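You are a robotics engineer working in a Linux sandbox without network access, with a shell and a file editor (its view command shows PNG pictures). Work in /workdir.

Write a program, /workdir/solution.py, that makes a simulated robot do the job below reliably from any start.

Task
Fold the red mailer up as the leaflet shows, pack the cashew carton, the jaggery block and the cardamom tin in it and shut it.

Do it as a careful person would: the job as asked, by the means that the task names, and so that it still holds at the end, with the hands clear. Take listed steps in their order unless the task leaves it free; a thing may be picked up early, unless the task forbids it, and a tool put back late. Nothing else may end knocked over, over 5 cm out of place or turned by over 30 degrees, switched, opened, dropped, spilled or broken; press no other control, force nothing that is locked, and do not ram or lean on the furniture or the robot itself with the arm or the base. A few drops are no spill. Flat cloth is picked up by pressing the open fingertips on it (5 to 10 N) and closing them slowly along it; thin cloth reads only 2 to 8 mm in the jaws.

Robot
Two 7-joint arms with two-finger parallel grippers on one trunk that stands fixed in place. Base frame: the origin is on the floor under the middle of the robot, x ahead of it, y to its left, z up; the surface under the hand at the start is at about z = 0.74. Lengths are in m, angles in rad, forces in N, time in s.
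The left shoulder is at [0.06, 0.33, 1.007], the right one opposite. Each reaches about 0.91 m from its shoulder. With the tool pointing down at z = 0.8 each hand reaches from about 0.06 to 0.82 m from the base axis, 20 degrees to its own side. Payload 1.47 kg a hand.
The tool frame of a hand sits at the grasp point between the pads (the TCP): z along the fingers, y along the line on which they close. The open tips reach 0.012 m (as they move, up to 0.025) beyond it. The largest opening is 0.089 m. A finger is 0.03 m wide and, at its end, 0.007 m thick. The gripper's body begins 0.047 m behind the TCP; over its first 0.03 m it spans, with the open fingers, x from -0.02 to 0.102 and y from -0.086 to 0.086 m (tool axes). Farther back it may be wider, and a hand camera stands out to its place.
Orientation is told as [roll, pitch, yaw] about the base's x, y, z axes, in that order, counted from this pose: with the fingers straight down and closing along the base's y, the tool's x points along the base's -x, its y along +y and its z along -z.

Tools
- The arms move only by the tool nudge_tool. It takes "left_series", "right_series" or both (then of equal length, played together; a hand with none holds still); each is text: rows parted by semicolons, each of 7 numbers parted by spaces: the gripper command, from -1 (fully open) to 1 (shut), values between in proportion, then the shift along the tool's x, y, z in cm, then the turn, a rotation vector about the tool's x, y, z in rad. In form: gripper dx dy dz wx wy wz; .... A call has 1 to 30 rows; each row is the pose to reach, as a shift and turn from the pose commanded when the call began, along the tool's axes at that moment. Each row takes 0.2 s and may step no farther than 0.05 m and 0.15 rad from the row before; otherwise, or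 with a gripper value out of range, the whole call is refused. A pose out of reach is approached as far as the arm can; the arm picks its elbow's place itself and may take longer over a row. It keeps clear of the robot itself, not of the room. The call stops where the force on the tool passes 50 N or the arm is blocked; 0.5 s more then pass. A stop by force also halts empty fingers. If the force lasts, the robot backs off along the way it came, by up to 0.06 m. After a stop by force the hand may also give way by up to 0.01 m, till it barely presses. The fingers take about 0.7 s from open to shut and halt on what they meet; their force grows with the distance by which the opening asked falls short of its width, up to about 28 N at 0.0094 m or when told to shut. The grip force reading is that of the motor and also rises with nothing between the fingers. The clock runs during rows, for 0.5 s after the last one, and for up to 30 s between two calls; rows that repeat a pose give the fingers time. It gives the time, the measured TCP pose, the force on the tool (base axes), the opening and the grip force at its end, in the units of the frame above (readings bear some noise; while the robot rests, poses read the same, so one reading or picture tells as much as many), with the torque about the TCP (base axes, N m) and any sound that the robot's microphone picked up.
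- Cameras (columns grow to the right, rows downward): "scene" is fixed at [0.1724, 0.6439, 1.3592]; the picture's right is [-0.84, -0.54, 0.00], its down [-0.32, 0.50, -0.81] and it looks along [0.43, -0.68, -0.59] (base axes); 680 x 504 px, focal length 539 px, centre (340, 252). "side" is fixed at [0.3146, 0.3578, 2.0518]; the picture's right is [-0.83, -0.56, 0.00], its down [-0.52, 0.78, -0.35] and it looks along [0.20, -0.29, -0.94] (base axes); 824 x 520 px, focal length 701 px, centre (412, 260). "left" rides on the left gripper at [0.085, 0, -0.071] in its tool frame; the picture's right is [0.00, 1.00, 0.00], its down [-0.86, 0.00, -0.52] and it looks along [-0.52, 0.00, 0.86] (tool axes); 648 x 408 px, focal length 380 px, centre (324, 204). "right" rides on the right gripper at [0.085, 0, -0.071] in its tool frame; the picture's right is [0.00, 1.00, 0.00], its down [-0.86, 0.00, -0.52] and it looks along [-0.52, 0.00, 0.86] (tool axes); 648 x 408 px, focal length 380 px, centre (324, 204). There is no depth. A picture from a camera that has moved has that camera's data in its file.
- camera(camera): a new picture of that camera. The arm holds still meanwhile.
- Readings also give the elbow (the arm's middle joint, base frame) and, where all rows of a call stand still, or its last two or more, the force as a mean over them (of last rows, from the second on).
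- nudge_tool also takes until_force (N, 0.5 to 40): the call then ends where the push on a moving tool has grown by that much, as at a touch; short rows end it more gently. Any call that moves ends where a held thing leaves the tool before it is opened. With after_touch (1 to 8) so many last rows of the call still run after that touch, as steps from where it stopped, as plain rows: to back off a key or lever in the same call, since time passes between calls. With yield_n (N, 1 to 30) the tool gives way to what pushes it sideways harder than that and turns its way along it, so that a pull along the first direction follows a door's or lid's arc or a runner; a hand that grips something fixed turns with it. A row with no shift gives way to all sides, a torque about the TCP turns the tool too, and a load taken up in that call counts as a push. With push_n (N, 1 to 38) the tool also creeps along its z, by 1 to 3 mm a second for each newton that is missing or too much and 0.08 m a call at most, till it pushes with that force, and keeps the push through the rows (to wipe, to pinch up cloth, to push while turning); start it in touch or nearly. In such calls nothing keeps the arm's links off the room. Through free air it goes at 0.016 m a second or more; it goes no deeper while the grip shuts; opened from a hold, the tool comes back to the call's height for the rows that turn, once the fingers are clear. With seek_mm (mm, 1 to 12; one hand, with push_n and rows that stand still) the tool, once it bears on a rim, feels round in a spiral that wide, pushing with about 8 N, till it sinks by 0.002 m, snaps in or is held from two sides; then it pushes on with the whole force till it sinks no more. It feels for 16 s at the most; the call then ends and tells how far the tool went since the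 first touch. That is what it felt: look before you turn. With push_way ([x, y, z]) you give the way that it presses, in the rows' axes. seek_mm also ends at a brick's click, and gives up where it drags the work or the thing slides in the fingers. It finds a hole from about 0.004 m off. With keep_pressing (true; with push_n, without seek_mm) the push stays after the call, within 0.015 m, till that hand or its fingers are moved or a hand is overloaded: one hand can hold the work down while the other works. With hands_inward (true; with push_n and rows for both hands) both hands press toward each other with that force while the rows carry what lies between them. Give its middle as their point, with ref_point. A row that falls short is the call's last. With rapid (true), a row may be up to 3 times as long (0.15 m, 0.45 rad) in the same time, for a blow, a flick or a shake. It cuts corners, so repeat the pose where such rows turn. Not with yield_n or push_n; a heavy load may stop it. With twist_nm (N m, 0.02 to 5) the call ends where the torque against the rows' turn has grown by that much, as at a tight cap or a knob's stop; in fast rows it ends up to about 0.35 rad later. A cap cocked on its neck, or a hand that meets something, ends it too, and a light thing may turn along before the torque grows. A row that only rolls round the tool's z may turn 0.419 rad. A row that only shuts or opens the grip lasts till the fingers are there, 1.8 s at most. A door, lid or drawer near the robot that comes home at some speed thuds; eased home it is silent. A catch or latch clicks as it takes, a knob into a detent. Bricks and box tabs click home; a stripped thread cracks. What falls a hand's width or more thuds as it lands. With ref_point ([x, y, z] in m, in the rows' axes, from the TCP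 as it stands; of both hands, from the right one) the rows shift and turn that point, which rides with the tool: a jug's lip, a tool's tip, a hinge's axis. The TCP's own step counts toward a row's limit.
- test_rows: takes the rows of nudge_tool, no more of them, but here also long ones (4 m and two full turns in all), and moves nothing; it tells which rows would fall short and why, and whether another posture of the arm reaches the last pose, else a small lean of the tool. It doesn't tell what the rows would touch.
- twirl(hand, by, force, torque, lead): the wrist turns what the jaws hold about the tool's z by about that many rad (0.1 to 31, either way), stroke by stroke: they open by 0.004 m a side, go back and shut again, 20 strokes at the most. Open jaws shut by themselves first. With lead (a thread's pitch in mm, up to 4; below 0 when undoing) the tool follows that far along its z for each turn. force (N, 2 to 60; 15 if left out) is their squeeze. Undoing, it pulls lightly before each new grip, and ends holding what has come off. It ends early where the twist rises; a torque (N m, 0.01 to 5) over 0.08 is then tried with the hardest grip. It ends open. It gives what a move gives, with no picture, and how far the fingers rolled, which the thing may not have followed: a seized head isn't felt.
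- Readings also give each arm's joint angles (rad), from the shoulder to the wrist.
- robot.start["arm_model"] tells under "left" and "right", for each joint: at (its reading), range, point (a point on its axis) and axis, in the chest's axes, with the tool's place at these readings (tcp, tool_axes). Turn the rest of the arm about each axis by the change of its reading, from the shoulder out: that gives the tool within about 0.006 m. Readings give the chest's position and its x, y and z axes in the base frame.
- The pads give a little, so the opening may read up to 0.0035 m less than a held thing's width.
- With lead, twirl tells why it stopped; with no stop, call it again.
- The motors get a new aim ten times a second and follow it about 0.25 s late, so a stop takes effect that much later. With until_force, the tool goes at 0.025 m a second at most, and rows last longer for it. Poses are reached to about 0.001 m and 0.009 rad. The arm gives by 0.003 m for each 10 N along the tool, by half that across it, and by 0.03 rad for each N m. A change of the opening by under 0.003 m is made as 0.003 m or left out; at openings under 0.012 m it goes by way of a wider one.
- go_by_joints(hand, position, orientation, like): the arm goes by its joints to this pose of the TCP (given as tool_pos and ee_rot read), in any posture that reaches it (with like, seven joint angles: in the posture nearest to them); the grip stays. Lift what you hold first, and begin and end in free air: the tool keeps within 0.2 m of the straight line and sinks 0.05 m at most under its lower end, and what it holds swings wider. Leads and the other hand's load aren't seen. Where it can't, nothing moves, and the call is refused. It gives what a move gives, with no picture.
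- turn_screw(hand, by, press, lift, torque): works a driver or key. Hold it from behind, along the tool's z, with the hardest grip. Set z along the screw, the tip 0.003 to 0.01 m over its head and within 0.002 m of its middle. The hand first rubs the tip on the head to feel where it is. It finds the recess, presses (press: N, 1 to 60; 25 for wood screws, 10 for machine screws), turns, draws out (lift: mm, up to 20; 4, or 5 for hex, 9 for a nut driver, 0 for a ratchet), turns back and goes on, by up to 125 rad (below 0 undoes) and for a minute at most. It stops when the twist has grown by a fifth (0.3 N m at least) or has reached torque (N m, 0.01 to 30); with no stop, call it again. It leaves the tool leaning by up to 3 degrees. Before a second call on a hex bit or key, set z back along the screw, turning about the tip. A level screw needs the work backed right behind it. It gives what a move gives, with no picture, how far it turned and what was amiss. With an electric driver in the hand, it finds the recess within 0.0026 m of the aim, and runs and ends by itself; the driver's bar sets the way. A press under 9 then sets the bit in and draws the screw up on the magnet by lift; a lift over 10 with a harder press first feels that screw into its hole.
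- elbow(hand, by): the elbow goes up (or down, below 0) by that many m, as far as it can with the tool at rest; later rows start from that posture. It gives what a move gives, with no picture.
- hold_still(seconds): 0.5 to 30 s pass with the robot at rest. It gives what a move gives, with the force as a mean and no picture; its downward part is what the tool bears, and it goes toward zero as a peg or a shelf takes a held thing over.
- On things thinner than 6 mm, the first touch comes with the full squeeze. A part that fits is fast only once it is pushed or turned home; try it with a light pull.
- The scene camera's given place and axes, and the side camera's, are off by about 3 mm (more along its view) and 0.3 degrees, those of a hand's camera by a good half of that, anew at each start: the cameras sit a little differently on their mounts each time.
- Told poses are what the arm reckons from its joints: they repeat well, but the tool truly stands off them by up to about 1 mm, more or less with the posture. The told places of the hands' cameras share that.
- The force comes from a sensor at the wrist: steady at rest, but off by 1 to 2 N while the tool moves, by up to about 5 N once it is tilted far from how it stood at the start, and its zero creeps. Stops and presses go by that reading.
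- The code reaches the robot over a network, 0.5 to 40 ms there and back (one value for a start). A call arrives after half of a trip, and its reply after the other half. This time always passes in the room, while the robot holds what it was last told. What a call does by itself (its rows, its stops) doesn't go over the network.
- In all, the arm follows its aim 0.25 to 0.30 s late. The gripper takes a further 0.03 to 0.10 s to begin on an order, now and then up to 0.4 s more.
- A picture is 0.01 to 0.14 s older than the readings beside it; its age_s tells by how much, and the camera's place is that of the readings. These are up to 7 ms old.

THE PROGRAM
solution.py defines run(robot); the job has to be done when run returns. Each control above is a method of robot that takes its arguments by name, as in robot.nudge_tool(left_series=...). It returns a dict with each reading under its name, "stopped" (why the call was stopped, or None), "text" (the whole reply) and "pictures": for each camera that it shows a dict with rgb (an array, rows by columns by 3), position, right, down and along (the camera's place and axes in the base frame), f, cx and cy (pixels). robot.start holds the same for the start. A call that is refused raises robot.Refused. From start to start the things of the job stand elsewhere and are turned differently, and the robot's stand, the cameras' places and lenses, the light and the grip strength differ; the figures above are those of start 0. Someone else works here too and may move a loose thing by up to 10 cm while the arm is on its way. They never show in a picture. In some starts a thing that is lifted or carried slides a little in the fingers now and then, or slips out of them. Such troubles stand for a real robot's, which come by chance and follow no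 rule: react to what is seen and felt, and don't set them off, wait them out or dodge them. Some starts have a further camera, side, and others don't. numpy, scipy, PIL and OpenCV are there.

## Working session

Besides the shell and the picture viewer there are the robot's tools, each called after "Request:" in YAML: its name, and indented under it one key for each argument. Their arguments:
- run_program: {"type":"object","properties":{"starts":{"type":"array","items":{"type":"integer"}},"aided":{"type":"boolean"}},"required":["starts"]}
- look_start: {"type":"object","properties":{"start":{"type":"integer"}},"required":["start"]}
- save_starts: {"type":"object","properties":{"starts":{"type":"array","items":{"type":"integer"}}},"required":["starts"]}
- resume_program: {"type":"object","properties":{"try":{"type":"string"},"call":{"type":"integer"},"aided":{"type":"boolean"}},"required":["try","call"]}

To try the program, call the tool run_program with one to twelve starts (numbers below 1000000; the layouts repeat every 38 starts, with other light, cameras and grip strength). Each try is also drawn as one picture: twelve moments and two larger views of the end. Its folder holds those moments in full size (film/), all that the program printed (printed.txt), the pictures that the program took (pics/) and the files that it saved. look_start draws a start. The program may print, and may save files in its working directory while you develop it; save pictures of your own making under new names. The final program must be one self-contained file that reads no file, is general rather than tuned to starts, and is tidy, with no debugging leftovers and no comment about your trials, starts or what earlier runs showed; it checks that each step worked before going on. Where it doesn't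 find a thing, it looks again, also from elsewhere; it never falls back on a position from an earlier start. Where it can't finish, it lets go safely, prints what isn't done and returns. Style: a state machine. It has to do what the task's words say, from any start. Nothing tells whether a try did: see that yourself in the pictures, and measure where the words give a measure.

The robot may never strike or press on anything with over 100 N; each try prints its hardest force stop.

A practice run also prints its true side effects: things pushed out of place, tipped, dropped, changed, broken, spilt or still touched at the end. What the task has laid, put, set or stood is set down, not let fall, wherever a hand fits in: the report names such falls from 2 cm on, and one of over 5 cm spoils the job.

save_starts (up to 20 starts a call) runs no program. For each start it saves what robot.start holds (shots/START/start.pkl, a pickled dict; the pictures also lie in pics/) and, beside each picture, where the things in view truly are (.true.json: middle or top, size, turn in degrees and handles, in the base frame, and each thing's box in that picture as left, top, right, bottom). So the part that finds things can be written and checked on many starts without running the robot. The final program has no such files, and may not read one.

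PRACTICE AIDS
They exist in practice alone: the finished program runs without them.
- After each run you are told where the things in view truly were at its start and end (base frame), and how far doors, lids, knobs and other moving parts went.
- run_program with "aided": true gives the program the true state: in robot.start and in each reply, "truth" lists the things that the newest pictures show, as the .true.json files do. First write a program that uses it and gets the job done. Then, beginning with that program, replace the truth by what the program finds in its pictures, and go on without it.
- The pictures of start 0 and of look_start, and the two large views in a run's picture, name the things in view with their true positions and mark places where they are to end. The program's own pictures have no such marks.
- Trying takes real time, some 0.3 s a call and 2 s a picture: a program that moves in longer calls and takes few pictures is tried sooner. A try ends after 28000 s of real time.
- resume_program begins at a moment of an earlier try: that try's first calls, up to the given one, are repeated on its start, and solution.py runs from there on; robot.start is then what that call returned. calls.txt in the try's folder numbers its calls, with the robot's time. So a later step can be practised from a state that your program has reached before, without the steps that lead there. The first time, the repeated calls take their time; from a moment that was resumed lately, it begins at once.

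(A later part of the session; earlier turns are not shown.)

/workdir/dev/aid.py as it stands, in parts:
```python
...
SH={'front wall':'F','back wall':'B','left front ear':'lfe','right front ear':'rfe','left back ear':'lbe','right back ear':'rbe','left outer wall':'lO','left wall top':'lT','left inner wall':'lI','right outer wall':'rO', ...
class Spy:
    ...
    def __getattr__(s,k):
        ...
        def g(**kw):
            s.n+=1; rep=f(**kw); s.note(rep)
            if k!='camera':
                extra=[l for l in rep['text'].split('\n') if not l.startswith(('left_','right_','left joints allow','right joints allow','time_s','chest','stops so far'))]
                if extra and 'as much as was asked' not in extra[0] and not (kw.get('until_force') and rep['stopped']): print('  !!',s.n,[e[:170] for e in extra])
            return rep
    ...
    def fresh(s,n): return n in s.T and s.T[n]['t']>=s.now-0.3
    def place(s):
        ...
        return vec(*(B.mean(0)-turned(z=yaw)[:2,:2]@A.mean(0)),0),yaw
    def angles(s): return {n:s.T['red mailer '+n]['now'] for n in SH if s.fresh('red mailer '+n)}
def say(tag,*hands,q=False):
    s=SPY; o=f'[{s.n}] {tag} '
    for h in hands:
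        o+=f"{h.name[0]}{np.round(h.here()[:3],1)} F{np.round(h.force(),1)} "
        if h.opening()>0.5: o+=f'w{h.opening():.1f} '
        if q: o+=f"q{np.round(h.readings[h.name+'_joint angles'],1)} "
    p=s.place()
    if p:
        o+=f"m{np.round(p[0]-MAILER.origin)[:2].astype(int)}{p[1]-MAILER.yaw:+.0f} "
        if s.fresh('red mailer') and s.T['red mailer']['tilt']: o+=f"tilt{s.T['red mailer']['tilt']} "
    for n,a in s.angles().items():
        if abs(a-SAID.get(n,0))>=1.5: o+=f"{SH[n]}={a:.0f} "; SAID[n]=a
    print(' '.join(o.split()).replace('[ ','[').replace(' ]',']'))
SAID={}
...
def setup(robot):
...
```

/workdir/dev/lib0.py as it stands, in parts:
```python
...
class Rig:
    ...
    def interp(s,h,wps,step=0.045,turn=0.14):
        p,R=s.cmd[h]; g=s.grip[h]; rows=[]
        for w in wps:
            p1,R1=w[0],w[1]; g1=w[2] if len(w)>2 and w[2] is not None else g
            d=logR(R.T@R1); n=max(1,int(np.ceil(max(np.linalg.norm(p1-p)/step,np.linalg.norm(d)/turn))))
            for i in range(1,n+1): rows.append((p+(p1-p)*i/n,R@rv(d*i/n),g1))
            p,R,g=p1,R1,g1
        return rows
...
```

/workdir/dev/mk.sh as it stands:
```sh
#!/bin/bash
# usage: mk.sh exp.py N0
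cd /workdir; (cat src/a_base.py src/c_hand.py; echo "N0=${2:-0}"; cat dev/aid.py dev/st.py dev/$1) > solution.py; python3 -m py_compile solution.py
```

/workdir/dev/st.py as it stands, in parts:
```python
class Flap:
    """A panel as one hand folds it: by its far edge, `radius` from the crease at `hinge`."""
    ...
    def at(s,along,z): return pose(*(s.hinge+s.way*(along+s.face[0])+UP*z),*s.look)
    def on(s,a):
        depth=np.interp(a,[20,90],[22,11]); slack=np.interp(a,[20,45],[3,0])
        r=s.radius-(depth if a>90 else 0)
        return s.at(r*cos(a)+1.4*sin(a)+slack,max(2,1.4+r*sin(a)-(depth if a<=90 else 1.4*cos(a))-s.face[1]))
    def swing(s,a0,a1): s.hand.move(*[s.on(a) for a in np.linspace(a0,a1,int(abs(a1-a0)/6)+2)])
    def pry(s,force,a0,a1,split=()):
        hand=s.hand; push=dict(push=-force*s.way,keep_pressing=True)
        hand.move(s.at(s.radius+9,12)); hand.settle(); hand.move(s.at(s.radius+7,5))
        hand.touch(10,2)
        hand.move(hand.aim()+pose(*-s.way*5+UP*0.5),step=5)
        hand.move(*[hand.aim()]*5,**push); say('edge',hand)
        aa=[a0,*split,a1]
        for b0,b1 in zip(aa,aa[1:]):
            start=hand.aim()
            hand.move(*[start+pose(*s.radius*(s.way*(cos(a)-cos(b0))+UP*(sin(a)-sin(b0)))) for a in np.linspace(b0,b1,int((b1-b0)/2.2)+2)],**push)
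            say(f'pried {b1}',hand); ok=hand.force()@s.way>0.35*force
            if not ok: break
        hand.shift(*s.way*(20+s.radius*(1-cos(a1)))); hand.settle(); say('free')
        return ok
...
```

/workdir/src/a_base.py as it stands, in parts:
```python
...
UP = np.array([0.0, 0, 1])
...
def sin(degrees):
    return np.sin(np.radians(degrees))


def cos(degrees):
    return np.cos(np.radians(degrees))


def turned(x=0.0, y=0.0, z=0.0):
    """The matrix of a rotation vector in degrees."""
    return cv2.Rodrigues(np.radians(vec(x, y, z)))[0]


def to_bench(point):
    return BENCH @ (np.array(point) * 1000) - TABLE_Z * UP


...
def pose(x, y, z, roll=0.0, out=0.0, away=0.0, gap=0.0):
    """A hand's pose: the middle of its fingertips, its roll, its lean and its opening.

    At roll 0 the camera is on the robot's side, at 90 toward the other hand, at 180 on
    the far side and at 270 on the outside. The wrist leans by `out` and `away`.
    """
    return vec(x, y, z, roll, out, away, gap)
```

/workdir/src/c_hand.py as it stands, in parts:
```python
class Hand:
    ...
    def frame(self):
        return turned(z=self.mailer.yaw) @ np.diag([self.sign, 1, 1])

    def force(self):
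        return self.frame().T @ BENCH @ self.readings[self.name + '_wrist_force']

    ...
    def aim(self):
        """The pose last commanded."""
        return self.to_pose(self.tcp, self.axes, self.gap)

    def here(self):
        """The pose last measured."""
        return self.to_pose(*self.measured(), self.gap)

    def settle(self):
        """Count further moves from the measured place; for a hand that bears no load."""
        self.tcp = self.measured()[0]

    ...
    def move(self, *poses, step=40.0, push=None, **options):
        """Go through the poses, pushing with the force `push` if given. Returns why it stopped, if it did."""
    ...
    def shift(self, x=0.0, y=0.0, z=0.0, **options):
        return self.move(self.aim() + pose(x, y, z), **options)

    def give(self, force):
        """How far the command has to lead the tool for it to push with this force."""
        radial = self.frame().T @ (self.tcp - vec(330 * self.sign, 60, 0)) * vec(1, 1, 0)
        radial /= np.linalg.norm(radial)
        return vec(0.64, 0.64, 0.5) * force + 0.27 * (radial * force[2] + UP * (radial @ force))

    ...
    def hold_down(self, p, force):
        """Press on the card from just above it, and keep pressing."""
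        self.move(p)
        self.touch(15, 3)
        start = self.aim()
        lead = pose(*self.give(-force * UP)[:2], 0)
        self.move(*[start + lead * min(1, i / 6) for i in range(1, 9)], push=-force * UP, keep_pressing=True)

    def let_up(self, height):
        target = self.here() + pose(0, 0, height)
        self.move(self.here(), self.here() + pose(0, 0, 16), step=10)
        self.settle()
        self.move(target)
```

Request:
run_program:
  starts: [36]
  aided: true

```text
start 36: the program crashed; ended at 82 s after 50 calls; force stops 0; side effects: parcel is still touched; picture: runs/017_start36/film.png
truly, at the start (base frame, m): red mailer middle [0.502, 0.13, 0.741], turned -91.0 degrees; cashew carton middle [0.606, -0.249, 0.758], turned 29.0 degrees; red mailer inside top [0.506, 0.13, 0.743], turned -91.0 degrees; jaggery block middle [0.657, -0.329, 0.758], turned 36.0 degrees; cardamom tin middle [0.556, -0.168, 0.758], turned 32.0 degrees; red mailer front wall middle [0.409, 0.132, 0.741], turned to 0.0 degrees (shut 90.0, open 0.0); red mailer right front ear middle [0.409, 0.015, 0.741], turned to -0.0 degrees (shut 90.0, open 0.0); red mailer left front ear middle [0.412, 0.248, 0.741], turned to -0.0 degrees (shut 90.0, open 0.0); red mailer right inner wall middle [0.499, -0.071, 0.741], turned to 0.0 degrees (shut 90.0, open 0.0); red mailer right outer wall middle [0.5, 0.003, 0.741], turned to -0.0 degrees (shut 90.0, open 0.0); red mailer left outer wall middle [0.503, 0.258, 0.741], turned to -0.0 degrees (shut 90.0, open 0.0); goods board middle [0.606, -0.249, 0.744], turned 32.0 degrees; red mailer right wall top middle [0.5, -0.034, 0.741], turned to 0.0 degrees (shut 90.0, open 0.0); red mailer left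 wall top middle [0.504, 0.295, 0.741], turned to 0.0 degrees (shut 90.0, open 0.0); red mailer back wall middle [0.595, 0.129, 0.741], turned to -0.0 degrees (shut 90.0, open 0.0); red mailer left inner wall middle [0.504, 0.332, 0.741], turned to 0.0 degrees (shut 90.0, open 0.0)
truly, at the end (base frame, m): red mailer middle [0.503, 0.131, 0.741], turned -91.0 degrees; cashew carton middle [0.606, -0.249, 0.758], turned 29.0 degrees; red mailer inside top [0.507, 0.131, 0.743], turned -91.0 degrees; jaggery block middle [0.657, -0.329, 0.758], turned 36.0 degrees; cardamom tin middle [0.556, -0.168, 0.758], turned 32.0 degrees; red mailer front wall middle [0.432, 0.132, 0.773], turned to 69.4 degrees (shut 90.0, open 0.0); red mailer back wall middle [0.596, 0.13, 0.742], turned to 0.0 degrees (shut 90.0, open 0.0); red mailer left lid wing middle [0.689, 0.236, 0.742], turned to -0.0 degrees (shut 90.0, open 0.0); red mailer right outer wall middle [0.501, 0.003, 0.741], turned to 0.0 degrees (shut 90.0, open 0.0); red mailer right front ear middle [0.431, 0.015, 0.772], turned to -1.2 degrees (shut 90.0, open 0.0); red mailer tuck flap middle [0.775, 0.127, 0.742], turned to 0.0 degrees (shut 90.0, open 0.0); red mailer right back ear middle [0.593, 0.013, 0.742], turned to 0.0 degrees (shut 90.0, open 0.0); red mailer right wall top middle [0.501, -0.034, 0.741], turned to -0.0 degrees (shut 90.0, open 0.0); red mailer lid middle [0.688, 0.128, 0.742], turned to -0.1 degrees (shut 90.0, open 0.0); red mailer left outer wall middle [0.505, 0.258, 0.741], turned to 0.0 degrees (shut 90.0, open 0.0); red mailer left front ear middle [0.434, 0.248, 0.772], turned to -1.2 degrees (shut 90.0, open 0.0)
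truly, parts that move: red mailer front wall turns from 90 (shut) to 0 (open) degrees: 0 at the start, 0 to 136.4 on the way, 69.4 at the end; red mailer right front ear turns from 90 (shut) to 0 (open) degrees: -0 at the start, -2.8 to -0 on the way, -1.2 at the end; red mailer left front ear turns from 90 (shut) to 0 (open) degrees: -0 at the start, -2.8 to -0 on the way, -1.2 at the end; red mailer right inner wall turns from 90 (shut) to 0 (open) degrees: 0 at the start, 0 to 0 on the way, -0 at the end; red mailer right outer wall turns from 90 (shut) to 0 (open) degrees: -0 at the start, -0 to -0 on the way, 0 at the end; red mailer left outer wall turns from 90 (shut) to 0 (open) degrees: -0 at the start, -0 to -0 on the way, 0 at the end; red mailer right wall top turns from 90 (shut) to 0 (open) degrees: 0 at the start, 0 to 0 on the way, -0 at the end; red mailer left wall top turns from 90 (shut) to 0 (open) degrees: 0 at the start, 0 to 0 on the way, -0 at the end
[5] hold r[59.4 57.7 9.3] F[0.1 -4.2 35.2] w63.6 q[1. 0.8 -0.5 1.7 1.2 0.8 -1.9] m[0 0]+0
[7] above l[-45.1 -150. 61.] F[0. 0.2 -0.1] q[1.2 -0. -0.5 2.6 -0. 0.6 -2.4] m[0 0]+0
[12] edge l[-49.8 -141.8 0.] F[-0.5 -12. 4.] m[0 0]+0
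[13] pried 20 l[-49.5 -138.3 21.] F[-0.1 -10.4 -1.1] m[0 0]+0 F=18
[14] free m[0 0]+0 F=2
[19] edge l[-49.5 -141.5 0.] F[1.1 -10.2 4.5] m[0 0]+0
[20] pried 50 l[-49.9 -121.8 47.1] F[0.6 -6.1 1.2] m[0 1]-0 F=46
[21] free m[0 1]-0 F=18
[23] folded l[54.8 -32.7 41.3] F[1.1 -4.9 3.] m[0 1]-0 F=136 lfe=-3 rfe=-3
[24] back l[54.9 -109.2 44.6] F[0. 0.4 0.] m[0 1]-0 F=69 lfe=-1 rfe=-1
  !! 26 ['stopped in row 4 (right hand): the held thing left the tool; the commanded pose is now the measured one']
[28] up r[58.7 58.4 39.5] F[0.4 0.5 -0.1] w59.7 m[0 1]-0
[32] hold r[19.8 10. 9.] F[0.7 -1.6 26.9] w31.2 q[1.2 0.7 -0.5 1.8 1.1 0.7 -1.6] m[0 1]-0
[36] above l[106.4 250.2 49.7] F[0.7 0.3 0.] q[3. -1.1 -2.4 0.9 -0.6 1.3 2.3] m[0 0]+0
[41] edge l[107.4 228.6 2.5] F[-0.2 1.5 3.] m[0 0]+0
[42] pried 7 l[107.7 217.7 20.3] F[0.4 0.1 -0.3] m[0 0]+0
[43] free m[0 0]+0
[48] edge l[108.2 232.7 1.5] F[-0.6 4.5 0.2] m[0 0]+0
[49] pried 12 l[107.8 222.8 28.7] F[0.5 -0. -0.2] m[0 0]+0
  !! 50 ['left hand out of reach, approached as far as the arm can: row 2 (row 2: joint 1 at its end (1 is at the shoulder); short by 0.008 m and 0.0 rad)']
[50] free m[0 0]+0
Traceback (most recent call last):
  File "solution.py", line 282, in run
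    front(M,L,R); back(M,L,R)
                  ~~~~^^^^^^^
  File "solution.py", line 275, in back
    if not f.pry(4.5,2,38,(12,25)): raise Failed('back')
                                    ^^^^^^^^^^^^^^^^^^^^
<run_path>.Failed: back
```

```bash
cd /workdir && python3 - <<'E'
s=open('dev/st.py').read()
s=s.replace("hand.move(hand.aim()+pose(*-s.way*5+UP*0.5),step=5)","z0=hand.here()[2]; hand.move(hand.aim()+pose(*-s.way*4+UP*min(0.3,hand.give(-force*s.way)[2]-0.5)),step=5)")
s=s.replace("say('edge',hand)","say(f'edge z0={z0:.1f}',hand)")
s=s.replace("say(f'pried {b1}',hand);","say(f'pried {b1} '+(s.dbg() if hasattr(s,'dbg') else ''),hand);")
open('dev/st.py','w').write(s)
E
cat > dev/e8.py <<'E'
def run(robot):
    M,L,R=setup(robot)
    def dbg():
        A=SPY.angles(); B=A.get('back wall',np.nan); l=A.get('lid',np.nan); w=A.get('left lid wing',np.nan)
        return f'B{B} L{l} W{w} ze={68*sin(B)+99*sin(B+l)+26*sin(w):.1f}'
    for N,face,look,x in ((4,6.5,(290,0,0),108),(6,6.5,(290,0,0),108),(5,15,(200,0,0),103),(8,15,(200,0,0),103)):
        f=Flap(L,(x,59),(0,1),167 if face<10 else 169,(face,0),look); f.dbg=dbg
        L.move(f.at(185,50))
        print(N,look); f.pry(N,0,24,(2,4,7,10,14,19))
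E
dev/mk.sh e8.py 36
```

```text
(no output)
```

Request:
resume_program:
  try: "017_start36"
  call: 36
  aided: true

```text
start 36: the program ran to its end; ended at 125 s after 52 calls; force stops 0; side effects: parcel is still touched; picture: runs/018_start36/film.png
truly, at the start (base frame, m): red mailer middle [0.502, 0.13, 0.741], turned -91.0 degrees; cashew carton middle [0.606, -0.249, 0.758], turned 29.0 degrees; red mailer inside top [0.506, 0.13, 0.743], turned -91.0 degrees; jaggery block middle [0.657, -0.329, 0.758], turned 36.0 degrees; cardamom tin middle [0.556, -0.168, 0.758], turned 32.0 degrees; red mailer front wall middle [0.409, 0.132, 0.741], turned to 0.0 degrees (shut 90.0, open 0.0); red mailer right front ear middle [0.409, 0.015, 0.741], turned to -0.0 degrees (shut 90.0, open 0.0); red mailer left front ear middle [0.412, 0.248, 0.741], turned to -0.0 degrees (shut 90.0, open 0.0); red mailer right inner wall middle [0.499, -0.071, 0.741], turned to 0.0 degrees (shut 90.0, open 0.0); red mailer right outer wall middle [0.5, 0.003, 0.741], turned to -0.0 degrees (shut 90.0, open 0.0); red mailer left outer wall middle [0.503, 0.258, 0.741], turned to -0.0 degrees (shut 90.0, open 0.0); goods board middle [0.606, -0.249, 0.744], turned 32.0 degrees; red mailer right wall top middle [0.5, -0.034, 0.741], turned to 0.0 degrees (shut 90.0, open 0.0); red mailer left wall top middle [0.504, 0.295, 0.741], turned to 0.0 degrees (shut 90.0, open 0.0); red mailer back wall middle [0.595, 0.129, 0.741], turned to -0.0 degrees (shut 90.0, open 0.0); red mailer left inner wall middle [0.504, 0.332, 0.741], turned to 0.0 degrees (shut 90.0, open 0.0)
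truly, at the end (base frame, m): red mailer middle [0.503, 0.131, 0.741], turned -90.0 degrees; cashew carton middle [0.606, -0.249, 0.758], turned 29.0 degrees; red mailer inside top [0.507, 0.131, 0.743], turned -90.0 degrees; jaggery block middle [0.657, -0.329, 0.758], turned 36.0 degrees; cardamom tin middle [0.556, -0.168, 0.758], turned 32.0 degrees; red mailer front wall middle [0.432, 0.131, 0.773], turned to 69.3 degrees (shut 90.0, open 0.0); red mailer back wall middle [0.596, 0.13, 0.741], turned to -0.0 degrees (shut 90.0, open 0.0); red mailer right outer wall middle [0.502, 0.003, 0.742], turned to 0.0 degrees (shut 90.0, open 0.0); red mailer right front ear middle [0.431, 0.015, 0.772], turned to -1.2 degrees (shut 90.0, open 0.0); red mailer left lid wing middle [0.688, 0.237, 0.742], turned to 0.7 degrees (shut 90.0, open 0.0); red mailer right back ear middle [0.594, 0.014, 0.742], turned to 0.0 degrees (shut 90.0, open 0.0); red mailer tuck flap middle [0.775, 0.129, 0.742], turned to 0.3 degrees (shut 90.0, open 0.0); red mailer right wall top middle [0.502, -0.034, 0.742], turned to -0.0 degrees (shut 90.0, open 0.0); red mailer lid middle [0.687, 0.13, 0.742], turned to 0.0 degrees (shut 90.0, open 0.0); red mailer left outer wall middle [0.503, 0.258, 0.742], turned to 0.0 degrees (shut 90.0, open 0.0); red mailer left front ear middle [0.432, 0.247, 0.772], turned to -1.2 degrees (shut 90.0, open 0.0)
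truly, parts that move: red mailer front wall turns from 90 (shut) to 0 (open) degrees: 0 at the start, 0 to 136.4 on the way, 69.3 at the end; red mailer right front ear turns from 90 (shut) to 0 (open) degrees: -0 at the start, -2.8 to -0 on the way, -1.2 at the end; red mailer left front ear turns from 90 (shut) to 0 (open) degrees: -0 at the start, -2.8 to -0 on the way, -1.2 at the end; red mailer right inner wall turns from 90 (shut) to 0 (open) degrees: 0 at the start, 0 to 0 on the way, -0 at the end; red mailer right outer wall turns from 90 (shut) to 0 (open) degrees: -0 at the start, -0 to -0 on the way, 0 at the end; red mailer left outer wall turns from 90 (shut) to 0 (open) degrees: -0 at the start, -0 to -0 on the way, 0 at the end; red mailer right wall top turns from 90 (shut) to 0 (open) degrees: 0 at the start, 0 to 0 on the way, -0 at the end; red mailer left wall top turns from 90 (shut) to 0 (open) degrees: 0 at the start, 0 to 0 on the way, -0 at the end
0.1 l[107.9 233.3 -0.3] F[0.2 3.7 2.1] m[0 0]+0 F=69
[43] pried 2 B0.8 L0.5 W0.4 ze=3.4 l[107.9 232.7 3.2] F[-0.1 5.7 -0.2] m[0 0]+0
[44] pried 4 B2.1 L1.3 W1.2 ze=8.9 l[108. 232.6 8.4] F[0.5 3.3 -0.6] m[0 0]+0 B=2
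[45] pried 7 B4.1 L3.0 W2.5 ze=18.2 l[107.7 231.5 18.] F[-0.5 3.1 -0.2] m[0 0]+0 B=4 L=3 lW=2
[46] pried 10 B5.9 L4.3 W3.3 ze=26.0 l[108.1 230.3 25.8] F[0. 3.3 0.] m[0 0]+0 B=6
[47] pried 14 B0.1 L-0.2 W1.0 ze=0.4 l[108.3 227.2 37.8] F[-0.2 -0.4 -0.3] m[0 0]+0 B=0 L=-0 lW=1
[48] free m[0 0]+0
6 (290, 0, 0)
[54] edge z0=-0.3 l[108.3 233.5 -0.3] F[-0.2 2. 3.] m[0 0]+0
[55] pried 2 B1.0 L0.7 W1.6 ze=4.8 l[108.3 232.5 4.] F[-0. 4.4 -0.3] m[0 0]+0
[56] pried 4 B2.3 L1.8 W2.4 ze=10.9 l[108.3 231.7 10.1] F[0.4 6. 0.1] m[0 0]+0 B=2 L=2
[57] pried 7 B4.2 L3.3 W3.7 ze=19.6 l[108.4 231. 18.8] F[0.5 5.2 -0.3] m[0 0]+0 B=4 lW=4
[58] pried 10 B5.8 L4.9 W4.8 ze=27.4 l[108.4 229.6 26.8] F[0.4 5.2 -0.1] m[0 0]+0 B=6 L=5
[59] pried 14 B8.4 L6.8 W6.1 ze=38.7 l[108.6 227.3 38.1] F[0.6 4.3 0.2] m[0 0]+0 B=8 L=7 lW=6
[60] pried 19 B0.5 L-0.8 W0.7 ze=0.4 l[108.2 221.8 51.9] F[0.5 0.2 0.5] m[0 0]+0 B=0 L=-1 lW=1
[61] free m[0 0]+0
5 (200, 0, 0)
[67] edge z0=-0.2 l[103.1 243.8 -0.3] F[-0.2 4.2 2.3] m[0 0]+0
[68] pried 2 B0.9 L0.2 W1.0 ze=3.4 l[103. 243.8 3.1] F[0.6 5.5 -0.4] m[0 0]+0
[69] pried 4 B2.3 L1.4 W1.8 ze=9.9 l[103.2 243.5 9.4] F[0.6 4.9 -0.1] m[0 0]+0 B=2 L=1
[70] pried 7 B4.2 L3.0 W2.2 ze=18.4 l[103.3 242.5 18.] F[0.4 5.7 -0.3] m[0 0]+0 B=4 L=3 lW=2
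[71] pried 10 B6.2 L4.4 W2.5 ze=26.7 l[103.3 241.8 26.4] F[0.5 3.8 -0.3] m[0 0]+0 B=6
[72] pried 14 B8.6 L6.7 W3.0 ze=37.7 l[103.4 239.4 37.6] F[-0. 4.6 -0.1] m[0 0]+0 B=9 L=7
[73] pried 19 B0.6 L-1.0 W0.9 ze=0.4 l[102.4 235.1 52.9] F[0.2 0.3 -0.1] m[0 0]+0 B=1 L=-1
[74] free m[0 0]+0
8 (200, 0, 0)
[80] edge z0=-0.1 l[103.6 243.8 -0.4] F[-0.7 5.5 2.3] m[0 0]+0 lW=1
[81] pried 2 B1.1 L0.2 W1.2 ze=4.1 l[104.3 242.9 3.3] F[-0.1 7. -0.7] m[0 0]+0
[82] pried 4 B2.4 L1.5 W1.7 ze=10.4 l[104.8 242.4 9.6] F[-0.1 6. -0.5] m[0 0]+0 B=2 L=2
[83] pried 7 B4.2 L3.3 W2.6 ze=19.1 l[104.7 241.2 18.6] F[0.6 6.3 0.4] m[0 0]+0 B=4 L=3 lW=3
[84] pried 10 B5.9 L5.0 W3.6 ze=27.3 l[104.9 240.1 26.6] F[1. 6.9 0.1] m[0 0]+0 B=6 L=5
[85] pried 14 B8.3 L7.7 W4.1 ze=39.0 l[105.1 237.2 38.7] F[0.8 7.3 0.6] m[0 0]+0 B=8 L=8
[86] pried 19 B11.9 L9.4 W4.6 ze=52.1 l[105. 233.8 51.9] F[1.4 3.8 -0.4] m[0 -1]+0 B=12 L=9 lW=5
[87] pried 24 B15.3 L12.1 W5.2 ze=65.9 l[104.8 228.2 66.] F[1.7 4.5 -0.3] m[0 -1]+0 B=15 L=12
[88] free m[0 0]+0 B=-0 L=0 lW=1
```

```bash
cd /workdir && python3 - <<'E'
s=open('dev/st.py').read()
s=s.replace("int((b1-b0)/2.2)+2","int(np.radians(b1-b0)*s.radius/3)+2")
open('dev/st.py','w').write(s)
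E
cat > dev/e8.py <<'E'
def run(robot):
    M,L,R=setup(robot); R.gap=30; R.tcp=R.tcp-R.frame()@R.give(R.force())
    f=Flap(L,(108,59),(0,1),167,(6.5,0),(290,0,0))
    if not f.pry(8,0,42,(24,33)):
        if not f.pry(8,2,42,(24,33)): return
    f=Flap(L,(106,59),(0,1),169,(11.5,8),(278,8,0))
    L.move(f.at(178,40)); f.swing(12,45); say('45',L); f.swing(45,78); say('78',L); f.swing(78,20); say('back',L)
    R.let_up(20); R.move(pose(152,-5,40,90,40,0,0),pose(152,-5,25,180,45,0,0)); M.look(); R.settle(); R.hold_down(pose(150,-15,13,180,45),20); say('hold',R,q=True)
    f.swing(20,90); say('90',L); f.swing(90,135); say('135',L); f.swing(135,55); say('back',L)
    f.swing(55,135); say('135',L); f.swing(135,55); say('back',L)
    f.swing(55,135); say('135',L); SPY.hold_still(seconds=5); L.shift(); say('5s',L); f.swing(135,55); say('back',L)
    f.swing(55,135); say('135',L); SPY.hold_still(seconds=20); L.shift(); say('20s',L); f.swing(135,55); say('back',L)
    f.swing(55,146); say('146',L); M.look(); f.swing(146,55); say('back',L)
E
dev/mk.sh e8.py 36
```

```text
(no output)
```

Request:
resume_program:
  try: "017_start36"
  call: 36
  aided: true

```text
start 36: the program ran to its end; ended at 100 s after 18 calls; force stops 0; side effects: parcel is still touched; picture: runs/019_start36/film.png
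truly, at the start (base frame, m): red mailer middle [0.502, 0.13, 0.741], turned -91.0 degrees; cashew carton middle [0.606, -0.249, 0.758], turned 29.0 degrees; red mailer inside top [0.506, 0.13, 0.743], turned -91.0 degrees; jaggery block middle [0.657, -0.329, 0.758], turned 36.0 degrees; cardamom tin middle [0.556, -0.168, 0.758], turned 32.0 degrees; red mailer front wall middle [0.409, 0.132, 0.741], turned to 0.0 degrees (shut 90.0, open 0.0); red mailer right front ear middle [0.409, 0.015, 0.741], turned to -0.0 degrees (shut 90.0, open 0.0); red mailer left front ear middle [0.412, 0.248, 0.741], turned to -0.0 degrees (shut 90.0, open 0.0); red mailer right inner wall middle [0.499, -0.071, 0.741], turned to 0.0 degrees (shut 90.0, open 0.0); red mailer right outer wall middle [0.5, 0.003, 0.741], turned to -0.0 degrees (shut 90.0, open 0.0); red mailer left outer wall middle [0.503, 0.258, 0.741], turned to -0.0 degrees (shut 90.0, open 0.0); goods board middle [0.606, -0.249, 0.744], turned 32.0 degrees; red mailer right wall top middle [0.5, -0.034, 0.741], turned to 0.0 degrees (shut 90.0, open 0.0); red mailer left wall top middle [0.504, 0.295, 0.741], turned to 0.0 degrees (shut 90.0, open 0.0); red mailer back wall middle [0.595, 0.129, 0.741], turned to -0.0 degrees (shut 90.0, open 0.0); red mailer left inner wall middle [0.504, 0.332, 0.741], turned to 0.0 degrees (shut 90.0, open 0.0)
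truly, at the end (base frame, m): red mailer middle [0.502, 0.13, 0.741], turned -90.0 degrees; cashew carton middle [0.606, -0.249, 0.758], turned 29.0 degrees; red mailer inside top [0.506, 0.13, 0.743], turned -90.0 degrees; jaggery block middle [0.657, -0.329, 0.758], turned 36.0 degrees; cardamom tin middle [0.556, -0.168, 0.758], turned 32.0 degrees; red mailer front wall middle [0.431, 0.13, 0.773], turned to 69.3 degrees (shut 90.0, open 0.0); red mailer back wall middle [0.595, 0.13, 0.746], turned to 8.2 degrees (shut 90.0, open 0.0); red mailer right outer wall middle [0.502, 0.003, 0.742], turned to 0.0 degrees (shut 90.0, open 0.0); red mailer right front ear middle [0.431, 0.014, 0.772], turned to -1.2 degrees (shut 90.0, open 0.0); red mailer right back ear middle [0.593, 0.014, 0.746], turned to 0.0 degrees (shut 90.0, open 0.0); red mailer left lid wing middle [0.686, 0.238, 0.758], turned to 0.7 degrees (shut 90.0, open 0.0); red mailer right wall top middle [0.502, -0.035, 0.742], turned to -0.0 degrees (shut 90.0, open 0.0); red mailer tuck flap middle [0.772, 0.13, 0.767], turned to -0.2 degrees (shut 90.0, open 0.0); red mailer left outer wall middle [0.502, 0.258, 0.742], turned to 0.0 degrees (shut 90.0, open 0.0); red mailer left front ear middle [0.431, 0.247, 0.772], turned to -1.2 degrees (shut 90.0, open 0.0); red mailer lid middle [0.685, 0.13, 0.757], turned to -2.0 degrees (shut 90.0, open 0.0)
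truly, parts that move: red mailer front wall turns from 90 (shut) to 0 (open) degrees: 0 at the start, 0 to 69.4 on the way, 69.3 at the end; red mailer right front ear turns from 90 (shut) to 0 (open) degrees: -0 at the start, -1.2 to -0 on the way, -1.2 at the end; red mailer left front ear turns from 90 (shut) to 0 (open) degrees: -0 at the start, -1.2 to -0 on the way, -1.2 at the end; red mailer right inner wall turns from 90 (shut) to 0 (open) degrees: 0 at the start, 0 to 0 on the way, 0 at the end; red mailer right outer wall turns from 90 (shut) to 0 (open) degrees: -0 at the start, -0 to -0 on the way, 0 at the end; red mailer left outer wall turns from 90 (shut) to 0 (open) degrees: -0 at the start, -0 to -0 on the way, 0 at the end; red mailer right wall top turns from 90 (shut) to 0 (open) degrees: 0 at the start, 0 to 0 on the way, -0 at the end; red mailer left wall top turns from 90 (shut) to 0 (open) degrees: 0 at the start, 0 to 0 on the way, 0 at the end
[41] edge z0=-0.3 l[108.9 232.1 -0.2] F[0.1 6.4 1.4] m[0 0]+0 F=69
[42] pried 24 l[110.1 215.5 65.8] F[1. 4.9 0.2] m[0 -1]+0 B=14 L=13 lW=7
[43] pried 33 l[110.5 203.4 88.7] F[1.4 4.4 0.5] m[0 -1]+0 B=22
[44] pried 42 l[107.8 186.3 108.5] F[0. 0.1 -0.2] m[0 -1]+0 B=5 L=-1 lW=1
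[45] free m[0 -1]+0
[50] edge z0=-0.3 l[109.1 238. -0.2] F[-0.4 7.3 0.6] m[1 -1]+1
[51] pried 24 l[109.3 220.8 60.] F[0.7 4.1 0.7] m[1 -1]+1 B=21 L=7 lW=5
[52] pried 33 l[109.5 207.2 82.6] F[1. 3.9 0.6] m[1 -1]+1 B=28 L=10
[53] pried 42 l[109.5 189.9 103.1] F[1.8 2.8 0.7] m[1 -1]+1 B=37 lW=8
[54] free m[1 -1]+1 B=8 L=-2 lW=1
```

```bash
cd /workdir && cat > dev/e8.py <<'E'
def run(robot):
    M,L,R=setup(robot); R.gap=30; R.tcp=R.tcp-R.frame()@R.give(R.force())
    f=Flap(L,(108,59),(0,1),167,(6.5,0),(290,0,0))
    L.tcp=L.tcp-L.frame()@L.give(L.force())
    start=L.aim()
    L.move(*[start+pose(0,165*(cos(a)-cos(40)),163*(sin(a)-sin(40)),-12*min(1,(a-40)/15),8*min(1,(a-40)/15)) for a in np.linspace(40,80,12)]); say('80',L)
    f=Flap(L,(106,59),(0,1),169,(11.5,8),(278,8,0))
    L.move(*[start+pose(0,165*(cos(a)-cos(40)),163*(sin(a)-sin(40)),-12,8) for a in np.linspace(80,20,8)]); say('back',L)
    R.let_up(20); R.move(pose(152,-5,40,90,40,0,0),pose(152,-5,25,180,45,0,0)); M.look(); R.settle(); R.hold_down(pose(150,-15,13,180,45),20); say('hold',R,q=True)
    f.swing(20,90); say('90',L); f.swing(90,135); say('135',L); f.swing(135,50); say('back',L)
    f.swing(55,135); say('135',L); f.swing(135,50); say('back',L)
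    f.swing(55,135); say('135',L); SPY.hold_still(seconds=5); L.shift(); say('5s',L); f.swing(135,50); say('back',L)
    f.swing(55,135); say('135',L); SPY.hold_still(seconds=20); L.shift(); say('20s',L); f.swing(135,50); say('back',L)
    f.swing(55,146); say('146',L); M.look(); f.swing(146,50); say('back',L)
E
dev/mk.sh e8.py 53
```

```text
(no output)
```

Request:
resume_program:
  try: "019_start36"
  call: 53
  aided: true

```text
start 36: the program ran to its end; ended at 181 s after 26 calls; force stops 0; side effects: parcel right roll is still touched; picture: runs/020_start36/film.png
truly, at the start (base frame, m): red mailer middle [0.502, 0.13, 0.741], turned -91.0 degrees; cashew carton middle [0.606, -0.249, 0.758], turned 29.0 degrees; red mailer inside top [0.506, 0.13, 0.743], turned -91.0 degrees; jaggery block middle [0.657, -0.329, 0.758], turned 36.0 degrees; cardamom tin middle [0.556, -0.168, 0.758], turned 32.0 degrees; red mailer front wall middle [0.409, 0.132, 0.741], turned to 0.0 degrees (shut 90.0, open 0.0); red mailer right front ear middle [0.409, 0.015, 0.741], turned to -0.0 degrees (shut 90.0, open 0.0); red mailer left front ear middle [0.412, 0.248, 0.741], turned to -0.0 degrees (shut 90.0, open 0.0); red mailer right inner wall middle [0.499, -0.071, 0.741], turned to 0.0 degrees (shut 90.0, open 0.0); red mailer right outer wall middle [0.5, 0.003, 0.741], turned to -0.0 degrees (shut 90.0, open 0.0); red mailer left outer wall middle [0.503, 0.258, 0.741], turned to -0.0 degrees (shut 90.0, open 0.0); goods board middle [0.606, -0.249, 0.744], turned 32.0 degrees; red mailer right wall top middle [0.5, -0.034, 0.741], turned to 0.0 degrees (shut 90.0, open 0.0); red mailer left wall top middle [0.504, 0.295, 0.741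], turned to 0.0 degrees (shut 90.0, open 0.0); red mailer back wall middle [0.595, 0.129, 0.741], turned to -0.0 degrees (shut 90.0, open 0.0); red mailer left inner wall middle [0.504, 0.332, 0.741], turned to 0.0 degrees (shut 90.0, open 0.0)
truly, at the end (base frame, m): red mailer middle [0.502, 0.13, 0.742], turned -90.0 degrees; cashew carton middle [0.606, -0.249, 0.758], turned 29.0 degrees; red mailer inside top [0.506, 0.13, 0.743], turned -90.0 degrees; jaggery block middle [0.657, -0.329, 0.758], turned 36.0 degrees; cardamom tin middle [0.556, -0.168, 0.758], turned 32.0 degrees; red mailer right wall top middle [0.502, -0.034, 0.741], turned to 0.0 degrees (shut 90.0, open 0.0); red mailer right inner wall middle [0.502, -0.071, 0.742], turned to 0.1 degrees (shut 90.0, open 0.0); red mailer right outer wall middle [0.502, 0.003, 0.741], turned to -0.0 degrees (shut 90.0, open 0.0); red mailer right front ear middle [0.431, 0.014, 0.772], turned to -1.1 degrees (shut 90.0, open 0.0); red mailer left lid wing middle [0.588, 0.238, 0.864], turned to 1.5 degrees (shut 90.0, open 0.0); red mailer right back ear middle [0.569, 0.014, 0.773], turned to -1.2 degrees (shut 90.0, open 0.0); red mailer lid middle [0.589, 0.131, 0.864], turned to 1.3 degrees (shut 90.0, open 0.0); red mailer left back ear middle [0.569, 0.247, 0.773], turned to -1.2 degrees (shut 90.0, open 0.0); red mailer tuck flap middle [0.607, 0.131, 0.95], turned to -0.2 degrees (shut 90.0, open 0.0); red mailer right lid wing middle [0.589, 0.023, 0.864], turned to -0.1 degrees (shut 90.0, open 0.0); red mailer front wall middle [0.431, 0.13, 0.773], turned to 69.3 degrees (shut 90.0, open 0.0)
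truly, parts that move: red mailer front wall turns from 90 (shut) to 0 (open) degrees: 0 at the start, 0 to 69.4 on the way, 69.3 at the end; red mailer right front ear turns from 90 (shut) to 0 (open) degrees: -0 at the start, -1.2 to -0 on the way, -1.1 at the end; red mailer left front ear turns from 90 (shut) to 0 (open) degrees: -0 at the start, -1.2 to -0 on the way, -1.1 at the end; red mailer right inner wall turns from 90 (shut) to 0 (open) degrees: 0 at the start, 0 to 0.1 on the way, 0.1 at the end; red mailer right outer wall turns from 90 (shut) to 0 (open) degrees: -0 at the start, -0 to 0.5 on the way, -0 at the end; red mailer left outer wall turns from 90 (shut) to 0 (open) degrees: -0 at the start, -0 to -0 on the way, 0 at the end; red mailer right wall top turns from 90 (shut) to 0 (open) degrees: 0 at the start, 0 to 0.1 on the way, 0 at the end; red mailer left wall top turns from 90 (shut) to 0 (open) degrees: 0 at the start, 0 to 0 on the way, 0 at the end
[54] 80 l[106. 94. 158.6] F[1. 1.6 0.6] m[0 0]+0 F=69 B=76 L=10 lW=5
[55] back l[106. 220. 54.2] F[0.2 -0.2 0.7] m[0 0]+0 B=30 L=1 lW=1
  !! 56 ['stopped in row 4 (right hand): the held thing left the tool; the commanded pose is now the measured one']
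[63] hold r[150. -15.3 7.] F[-0.3 0.9 20.7] q[0.8 0.5 -0.5 2.2 1.6 0.9 -0.9] m[0 0]+0
[64] 90 l[106.5 72.6 152.1] F[0.1 1.2 -0.5] m[0 0]+0 tilt1 L=7 lW=5
[65] 135 l[107.1 -39.3 108.2] F[0.7 0.9 0.2] m[0 0]+0
[66] back l[106.1 180.7 105.5] F[0.4 -0.1 0.2] m[0 0]+0 L=1 lW=2
[67] 135 l[107.1 -40. 107.3] F[0.7 0.9 0.3] m[0 0]+0 L=5 lW=4
[68] back l[105.6 181.2 106.4] F[0.3 0.2 0.1] m[0 0]+0 L=1 lW=2
[69] 135 l[106.3 -39.4 107.8] F[-0.1 0.8 0.9] m[0 0]+0 L=4 lW=4
[71] 5s l[106.6 -39.2 107.9] F[0.3 0.4 1.] m[0 0]+0
[72] back l[106.3 181.5 106.5] F[0.1 0.3 0.5] m[0 0]+0 L=1 lW=2
[73] 135 l[106.8 -40.2 107.6] F[0.2 0.9 0.6] m[0 0]+0 L=4 lW=3
[75] 20s l[106.8 -40. 108.] F[0.4 0.4 1.] m[0 0]+0
[76] back l[106.9 181.5 106.7] F[-0.1 0.1 0.3] m[0 0]+0 L=1 lW=2
[77] 146 l[106.8 -58.5 84.8] F[0.2 2.4 2.] m[0 0]+0 rbe=-2 L=14 lW=10
[79] back l[106. 180.8 106.4] F[0.3 0.1 0.7] m[0 0]+0 B=77 L=1 lW=2
```

```bash
cd /workdir && python3 - <<'E'
s=open('dev/aid.py').read()
s=s.replace("    def angles(s): return {n:s.T['red mailer '+n]['now'] for n in SH if s.fresh('red mailer '+n)}","""    def angles(s):
        A={n:s.T['red mailer '+n]['now'] for n in SH if s.fresh('red mailer '+n)}
        p=s.place() or (MAILER.origin,MAILER.yaw)
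        def loc(n): return turned(z=p[1]).T@(to_bench(s.T['red mailer '+n]['pivot'])-p[0])
        for n,kids,ax,sg,h in (('back wall',('lid','left back ear','right back ear'),1,1,59),('front wall',('left front ear','right front ear'),1,-1,59),('left outer wall',('left wall top',),0,-1,93.3),('right outer wall',('right wall top',),0,1,93.3)):
            for k in kids:
                if n not in A and k in A: q=loc(k); A[n]=np.degrees(np.arctan2(q[2]-1.4,sg*q[ax]-h))
        return A""")
s=s.replace("if abs(a-SAID.get(n,0))>=1.5","if abs(a-SAID.get(n,0))>=TOL").replace("SAID={}","SAID={}; TOL=2.5").replace("and not (kw.get('until_force') and rep['stopped'])","and not (kw.get('until_force') and rep['stopped']) and 'left the tool' not in extra[0]")
open('dev/aid.py','w').write(s)
E
cat > dev/e8.py <<'E'
def run(robot):
    M,L,R=setup(robot)
    f=Flap(L,(40,-59),(0,-1),68,(6.5,0),(270,0,0))
    L.move(pose(190,150,130,270),pose(190,-110,130,270),pose(40,-115,90,270)); M.look()
    def F(): return SPY.angles()['front wall']
    def cyc(a,t=0):
        L.move(f.on(60),pose(40,-68,62,270),*[f.on(x) for x in np.linspace(110,a,5)]); o=f'{a} {t}s F={F():.1f} {np.round(L.force(),1)}'
        if t: L.readings.update(SPY.hold_still(seconds=t)); o+=f' F={F():.1f} {np.round(L.force(),1)}'
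        L.move(pose(40,-68,62,270),f.on(55)); print(o,f'-> {F():.1f}')
    for a,t in ((132,0),(132,0),(132,0),(132,0),(132,3),(132,10),(132,25)): cyc(a,t)
    SPY.hold_still(seconds=10); print(F())
    for a,t in ((139,0),(139,0),(144,0),(144,5)): cyc(a,t)
    say('end'); print(SPY.T['red mailer front wall'])
E
dev/mk.sh e8.py 79
```

```text
(no output)
```

Request:
resume_program:
  try: "020_start36"
  call: 79
  aided: true

```text
start 36: the program ran to its end; ended at 277 s after 29 calls; force stops 1, the hardest at 64 N; side effects: parcel right side is still touched; parcel right inner is still touched; picture: runs/021_start36/film.png
truly, at the start (base frame, m): red mailer middle [0.502, 0.13, 0.741], turned -91.0 degrees; cashew carton middle [0.606, -0.249, 0.758], turned 29.0 degrees; red mailer inside top [0.506, 0.13, 0.743], turned -91.0 degrees; jaggery block middle [0.657, -0.329, 0.758], turned 36.0 degrees; cardamom tin middle [0.556, -0.168, 0.758], turned 32.0 degrees; red mailer front wall middle [0.409, 0.132, 0.741], turned to 0.0 degrees (shut 90.0, open 0.0); red mailer right front ear middle [0.409, 0.015, 0.741], turned to -0.0 degrees (shut 90.0, open 0.0); red mailer left front ear middle [0.412, 0.248, 0.741], turned to -0.0 degrees (shut 90.0, open 0.0); red mailer right inner wall middle [0.499, -0.071, 0.741], turned to 0.0 degrees (shut 90.0, open 0.0); red mailer right outer wall middle [0.5, 0.003, 0.741], turned to -0.0 degrees (shut 90.0, open 0.0); red mailer left outer wall middle [0.503, 0.258, 0.741], turned to -0.0 degrees (shut 90.0, open 0.0); goods board middle [0.606, -0.249, 0.744], turned 32.0 degrees; red mailer right wall top middle [0.5, -0.034, 0.741], turned to 0.0 degrees (shut 90.0, open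 0.0); red mailer left wall top middle [0.504, 0.295, 0.741], turned to 0.0 degrees (shut 90.0, open 0.0); red mailer back wall middle [0.595, 0.129, 0.741], turned to -0.0 degrees (shut 90.0, open 0.0); red mailer left inner wall middle [0.504, 0.332, 0.741], turned to 0.0 degrees (shut 90.0, open 0.0)
truly, at the end (base frame, m): red mailer middle [0.515, 0.133, 0.742], turned -94.0 degrees; cashew carton middle [0.606, -0.249, 0.758], turned 29.0 degrees; red mailer inside top [0.519, 0.133, 0.743], turned -94.0 degrees; jaggery block middle [0.657, -0.329, 0.758], turned 36.0 degrees; cardamom tin middle [0.556, -0.168, 0.758], turned 32.0 degrees; red mailer right wall top middle [0.504, -0.032, 0.741], turned to -0.0 degrees (shut 90.0, open 0.0); red mailer right inner wall middle [0.501, -0.068, 0.742], turned to 0.1 degrees (shut 90.0, open 0.0); red mailer right outer wall middle [0.506, 0.006, 0.741], turned to -0.0 degrees (shut 90.0, open 0.0); red mailer front wall middle [0.448, 0.137, 0.774], turned to 76.8 degrees (shut 90.0, open 0.0); red mailer right front ear middle [0.44, 0.021, 0.773], turned to -1.3 degrees (shut 90.0, open 0.0); red mailer right back ear middle [0.577, 0.012, 0.772], turned to -1.2 degrees (shut 90.0, open 0.0); red mailer left front ear middle [0.456, 0.253, 0.773], turned to -1.3 degrees (shut 90.0, open 0.0); red mailer right lid wing middle [0.607, 0.019, 0.861], turned to -0.1 degrees (shut 90.0, open 0.0); red mailer left outer wall middle [0.524, 0.26, 0.742], turned to 0.0 degrees (shut 90.0, open 0.0); red mailer back wall middle [0.585, 0.128, 0.774], turned to 71.0 degrees (shut 90.0, open 0.0); red mailer left wall top middle [0.526, 0.297, 0.742], turned to 0.0 degrees (shut 90.0, open 0.0)
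truly, parts that move: red mailer front wall turns from 90 (shut) to 0 (open) degrees: 0 at the start, 0 to 136.1 on the way, 76.8 at the end; red mailer right front ear turns from 90 (shut) to 0 (open) degrees: -0 at the start, -1.3 to -0 on the way, -1.3 at the end; red mailer left front ear turns from 90 (shut) to 0 (open) degrees: -0 at the start, -1.7 to -0 on the way, -1.3 at the end; red mailer right inner wall turns from 90 (shut) to 0 (open) degrees: 0 at the start, 0 to 0.1 on the way, 0.1 at the end; red mailer right outer wall turns from 90 (shut) to 0 (open) degrees: -0 at the start, -0 to 0.5 on the way, -0 at the end; red mailer left outer wall turns from 90 (shut) to 0 (open) degrees: -0 at the start, -0 to 0.1 on the way, 0 at the end; red mailer right wall top turns from 90 (shut) to 0 (open) degrees: 0 at the start, -0.1 to 0.1 on the way, -0 at the end; red mailer left wall top turns from 90 (shut) to 0 (open) degrees: 0 at the start, 0 to 0 on the way, 0 at the end
132 0s F=131.8 [ 0.3 -1.8  0.8] -> 70.9
132 0s F=131.6 [ 0.3 -1.7  1.1] -> 71.9
  !! 87 ['stopped in row 4 (left hand): the force on the tool passed its limit at 64 N (the readings are from after the stop); the commanded pose is now the measured one']
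132 0s F=131.5 [ 0.6 -1.1  1.2] -> 74.1
132 0s F=118.2 [-1.9  5.6 14.9] -> 56.4
132 3s F=117.0 [-0.9  6.2 17.1] F=117.3 [-1.   6.2 17. ] -> 72.6
132 10s F=115.2 [-2.8  6.1 18.5] F=116.0 [-2.4  6.3 18.3] -> 72.6
132 25s F=115.1 [-2.6  5.7 18.8] F=116.1 [-2.5  5.7 18.2] -> 72.6
72.6
139 0s F=125.1 [ 1.  -1.5  1.5] -> 72.6
139 0s F=135.8 [ 0.8 -1.8  2.8] -> 73.6
144 0s F=136.1 [-0.6 -2.1  3.7] -> 74.9
144 5s F=133.7 [-0.6 -1.1  2.1] F=132.4 [ 0.6 -0.9  1.6] -> 76.8
[108] end m[-3 13]-4 F=77 B=71
{'name': 'red mailer front wall', 'centre': [0.448, 0.137, 0.774], 'moves': 'turns', 'axis': [0.07, 1.0, 0.0], 'pivot': [0.456, 0.137, 0.742], 'now': 76.8, 'shut_open': [90.0, 0.0], 't': 277.2}
```

```bash
cd /workdir && cat >> dev/st.py <<'E'
def ear(hand,v,top,wall=78):
    def on(a):
        away=-np.interp(a,[10,60],[0,16]) if v>0 else 0
        r,h=38,24
        return pose(90+r*cos(a)+1.4*sin(a)+12.7,v*(59+h*cos(wall)-r*sin(a)*sin(wall)+9*cos(a)),1.4+h*sin(wall)+r*sin(a)*cos(wall)-8,270,32,away)
    hand.move(on(0)+pose(45,v*25,60),on(0)+pose(10,v*22,0))
    hand.move(*[on(a) for a in np.linspace(0,45,4)]); say('45',hand)
    hand.move(*[on(a) for a in np.linspace(45,100,4)]); say('100',hand)
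    hand.move(*[on(a) for a in np.linspace(100,top,5)]); say(f'{top}',hand,q=True)
    hand.move(*[on(a) for a in np.linspace(top,60,4)],on(60)+pose(50,0,70)); say('out')
def ears(M,hand,other):
    other.move(pose(25,0,90,other.aim()[3],22,0,30)); other.move(pose(25,0,25,other.aim()[3],22,0,30)); other.settle(); other.hold_down(pose(25,0,14,other.aim()[3],22,0,30),18); say('hold',other,q=True)
    M.look()
    ear(hand,1,158); ear(hand,-1,158)
    other.let_up(90)
E
cat > dev/e8.py <<'E'
def run(robot):
    M,L,R=setup(robot); R.tcp=R.tcp-R.frame()@R.give(R.force())
    R.let_up(100); R.move(pose(130,0,110,90,22))
    L.move(pose(190,150,130,270))
    ears(M,L,R)
    R.move(pose(200,0,140,90,10),pose(200,0,140,270,10))
    ears(M,R,L); M.look('scene','side'); say('end')
E
dev/mk.sh e8.py 79
```

```text
(no output)
```

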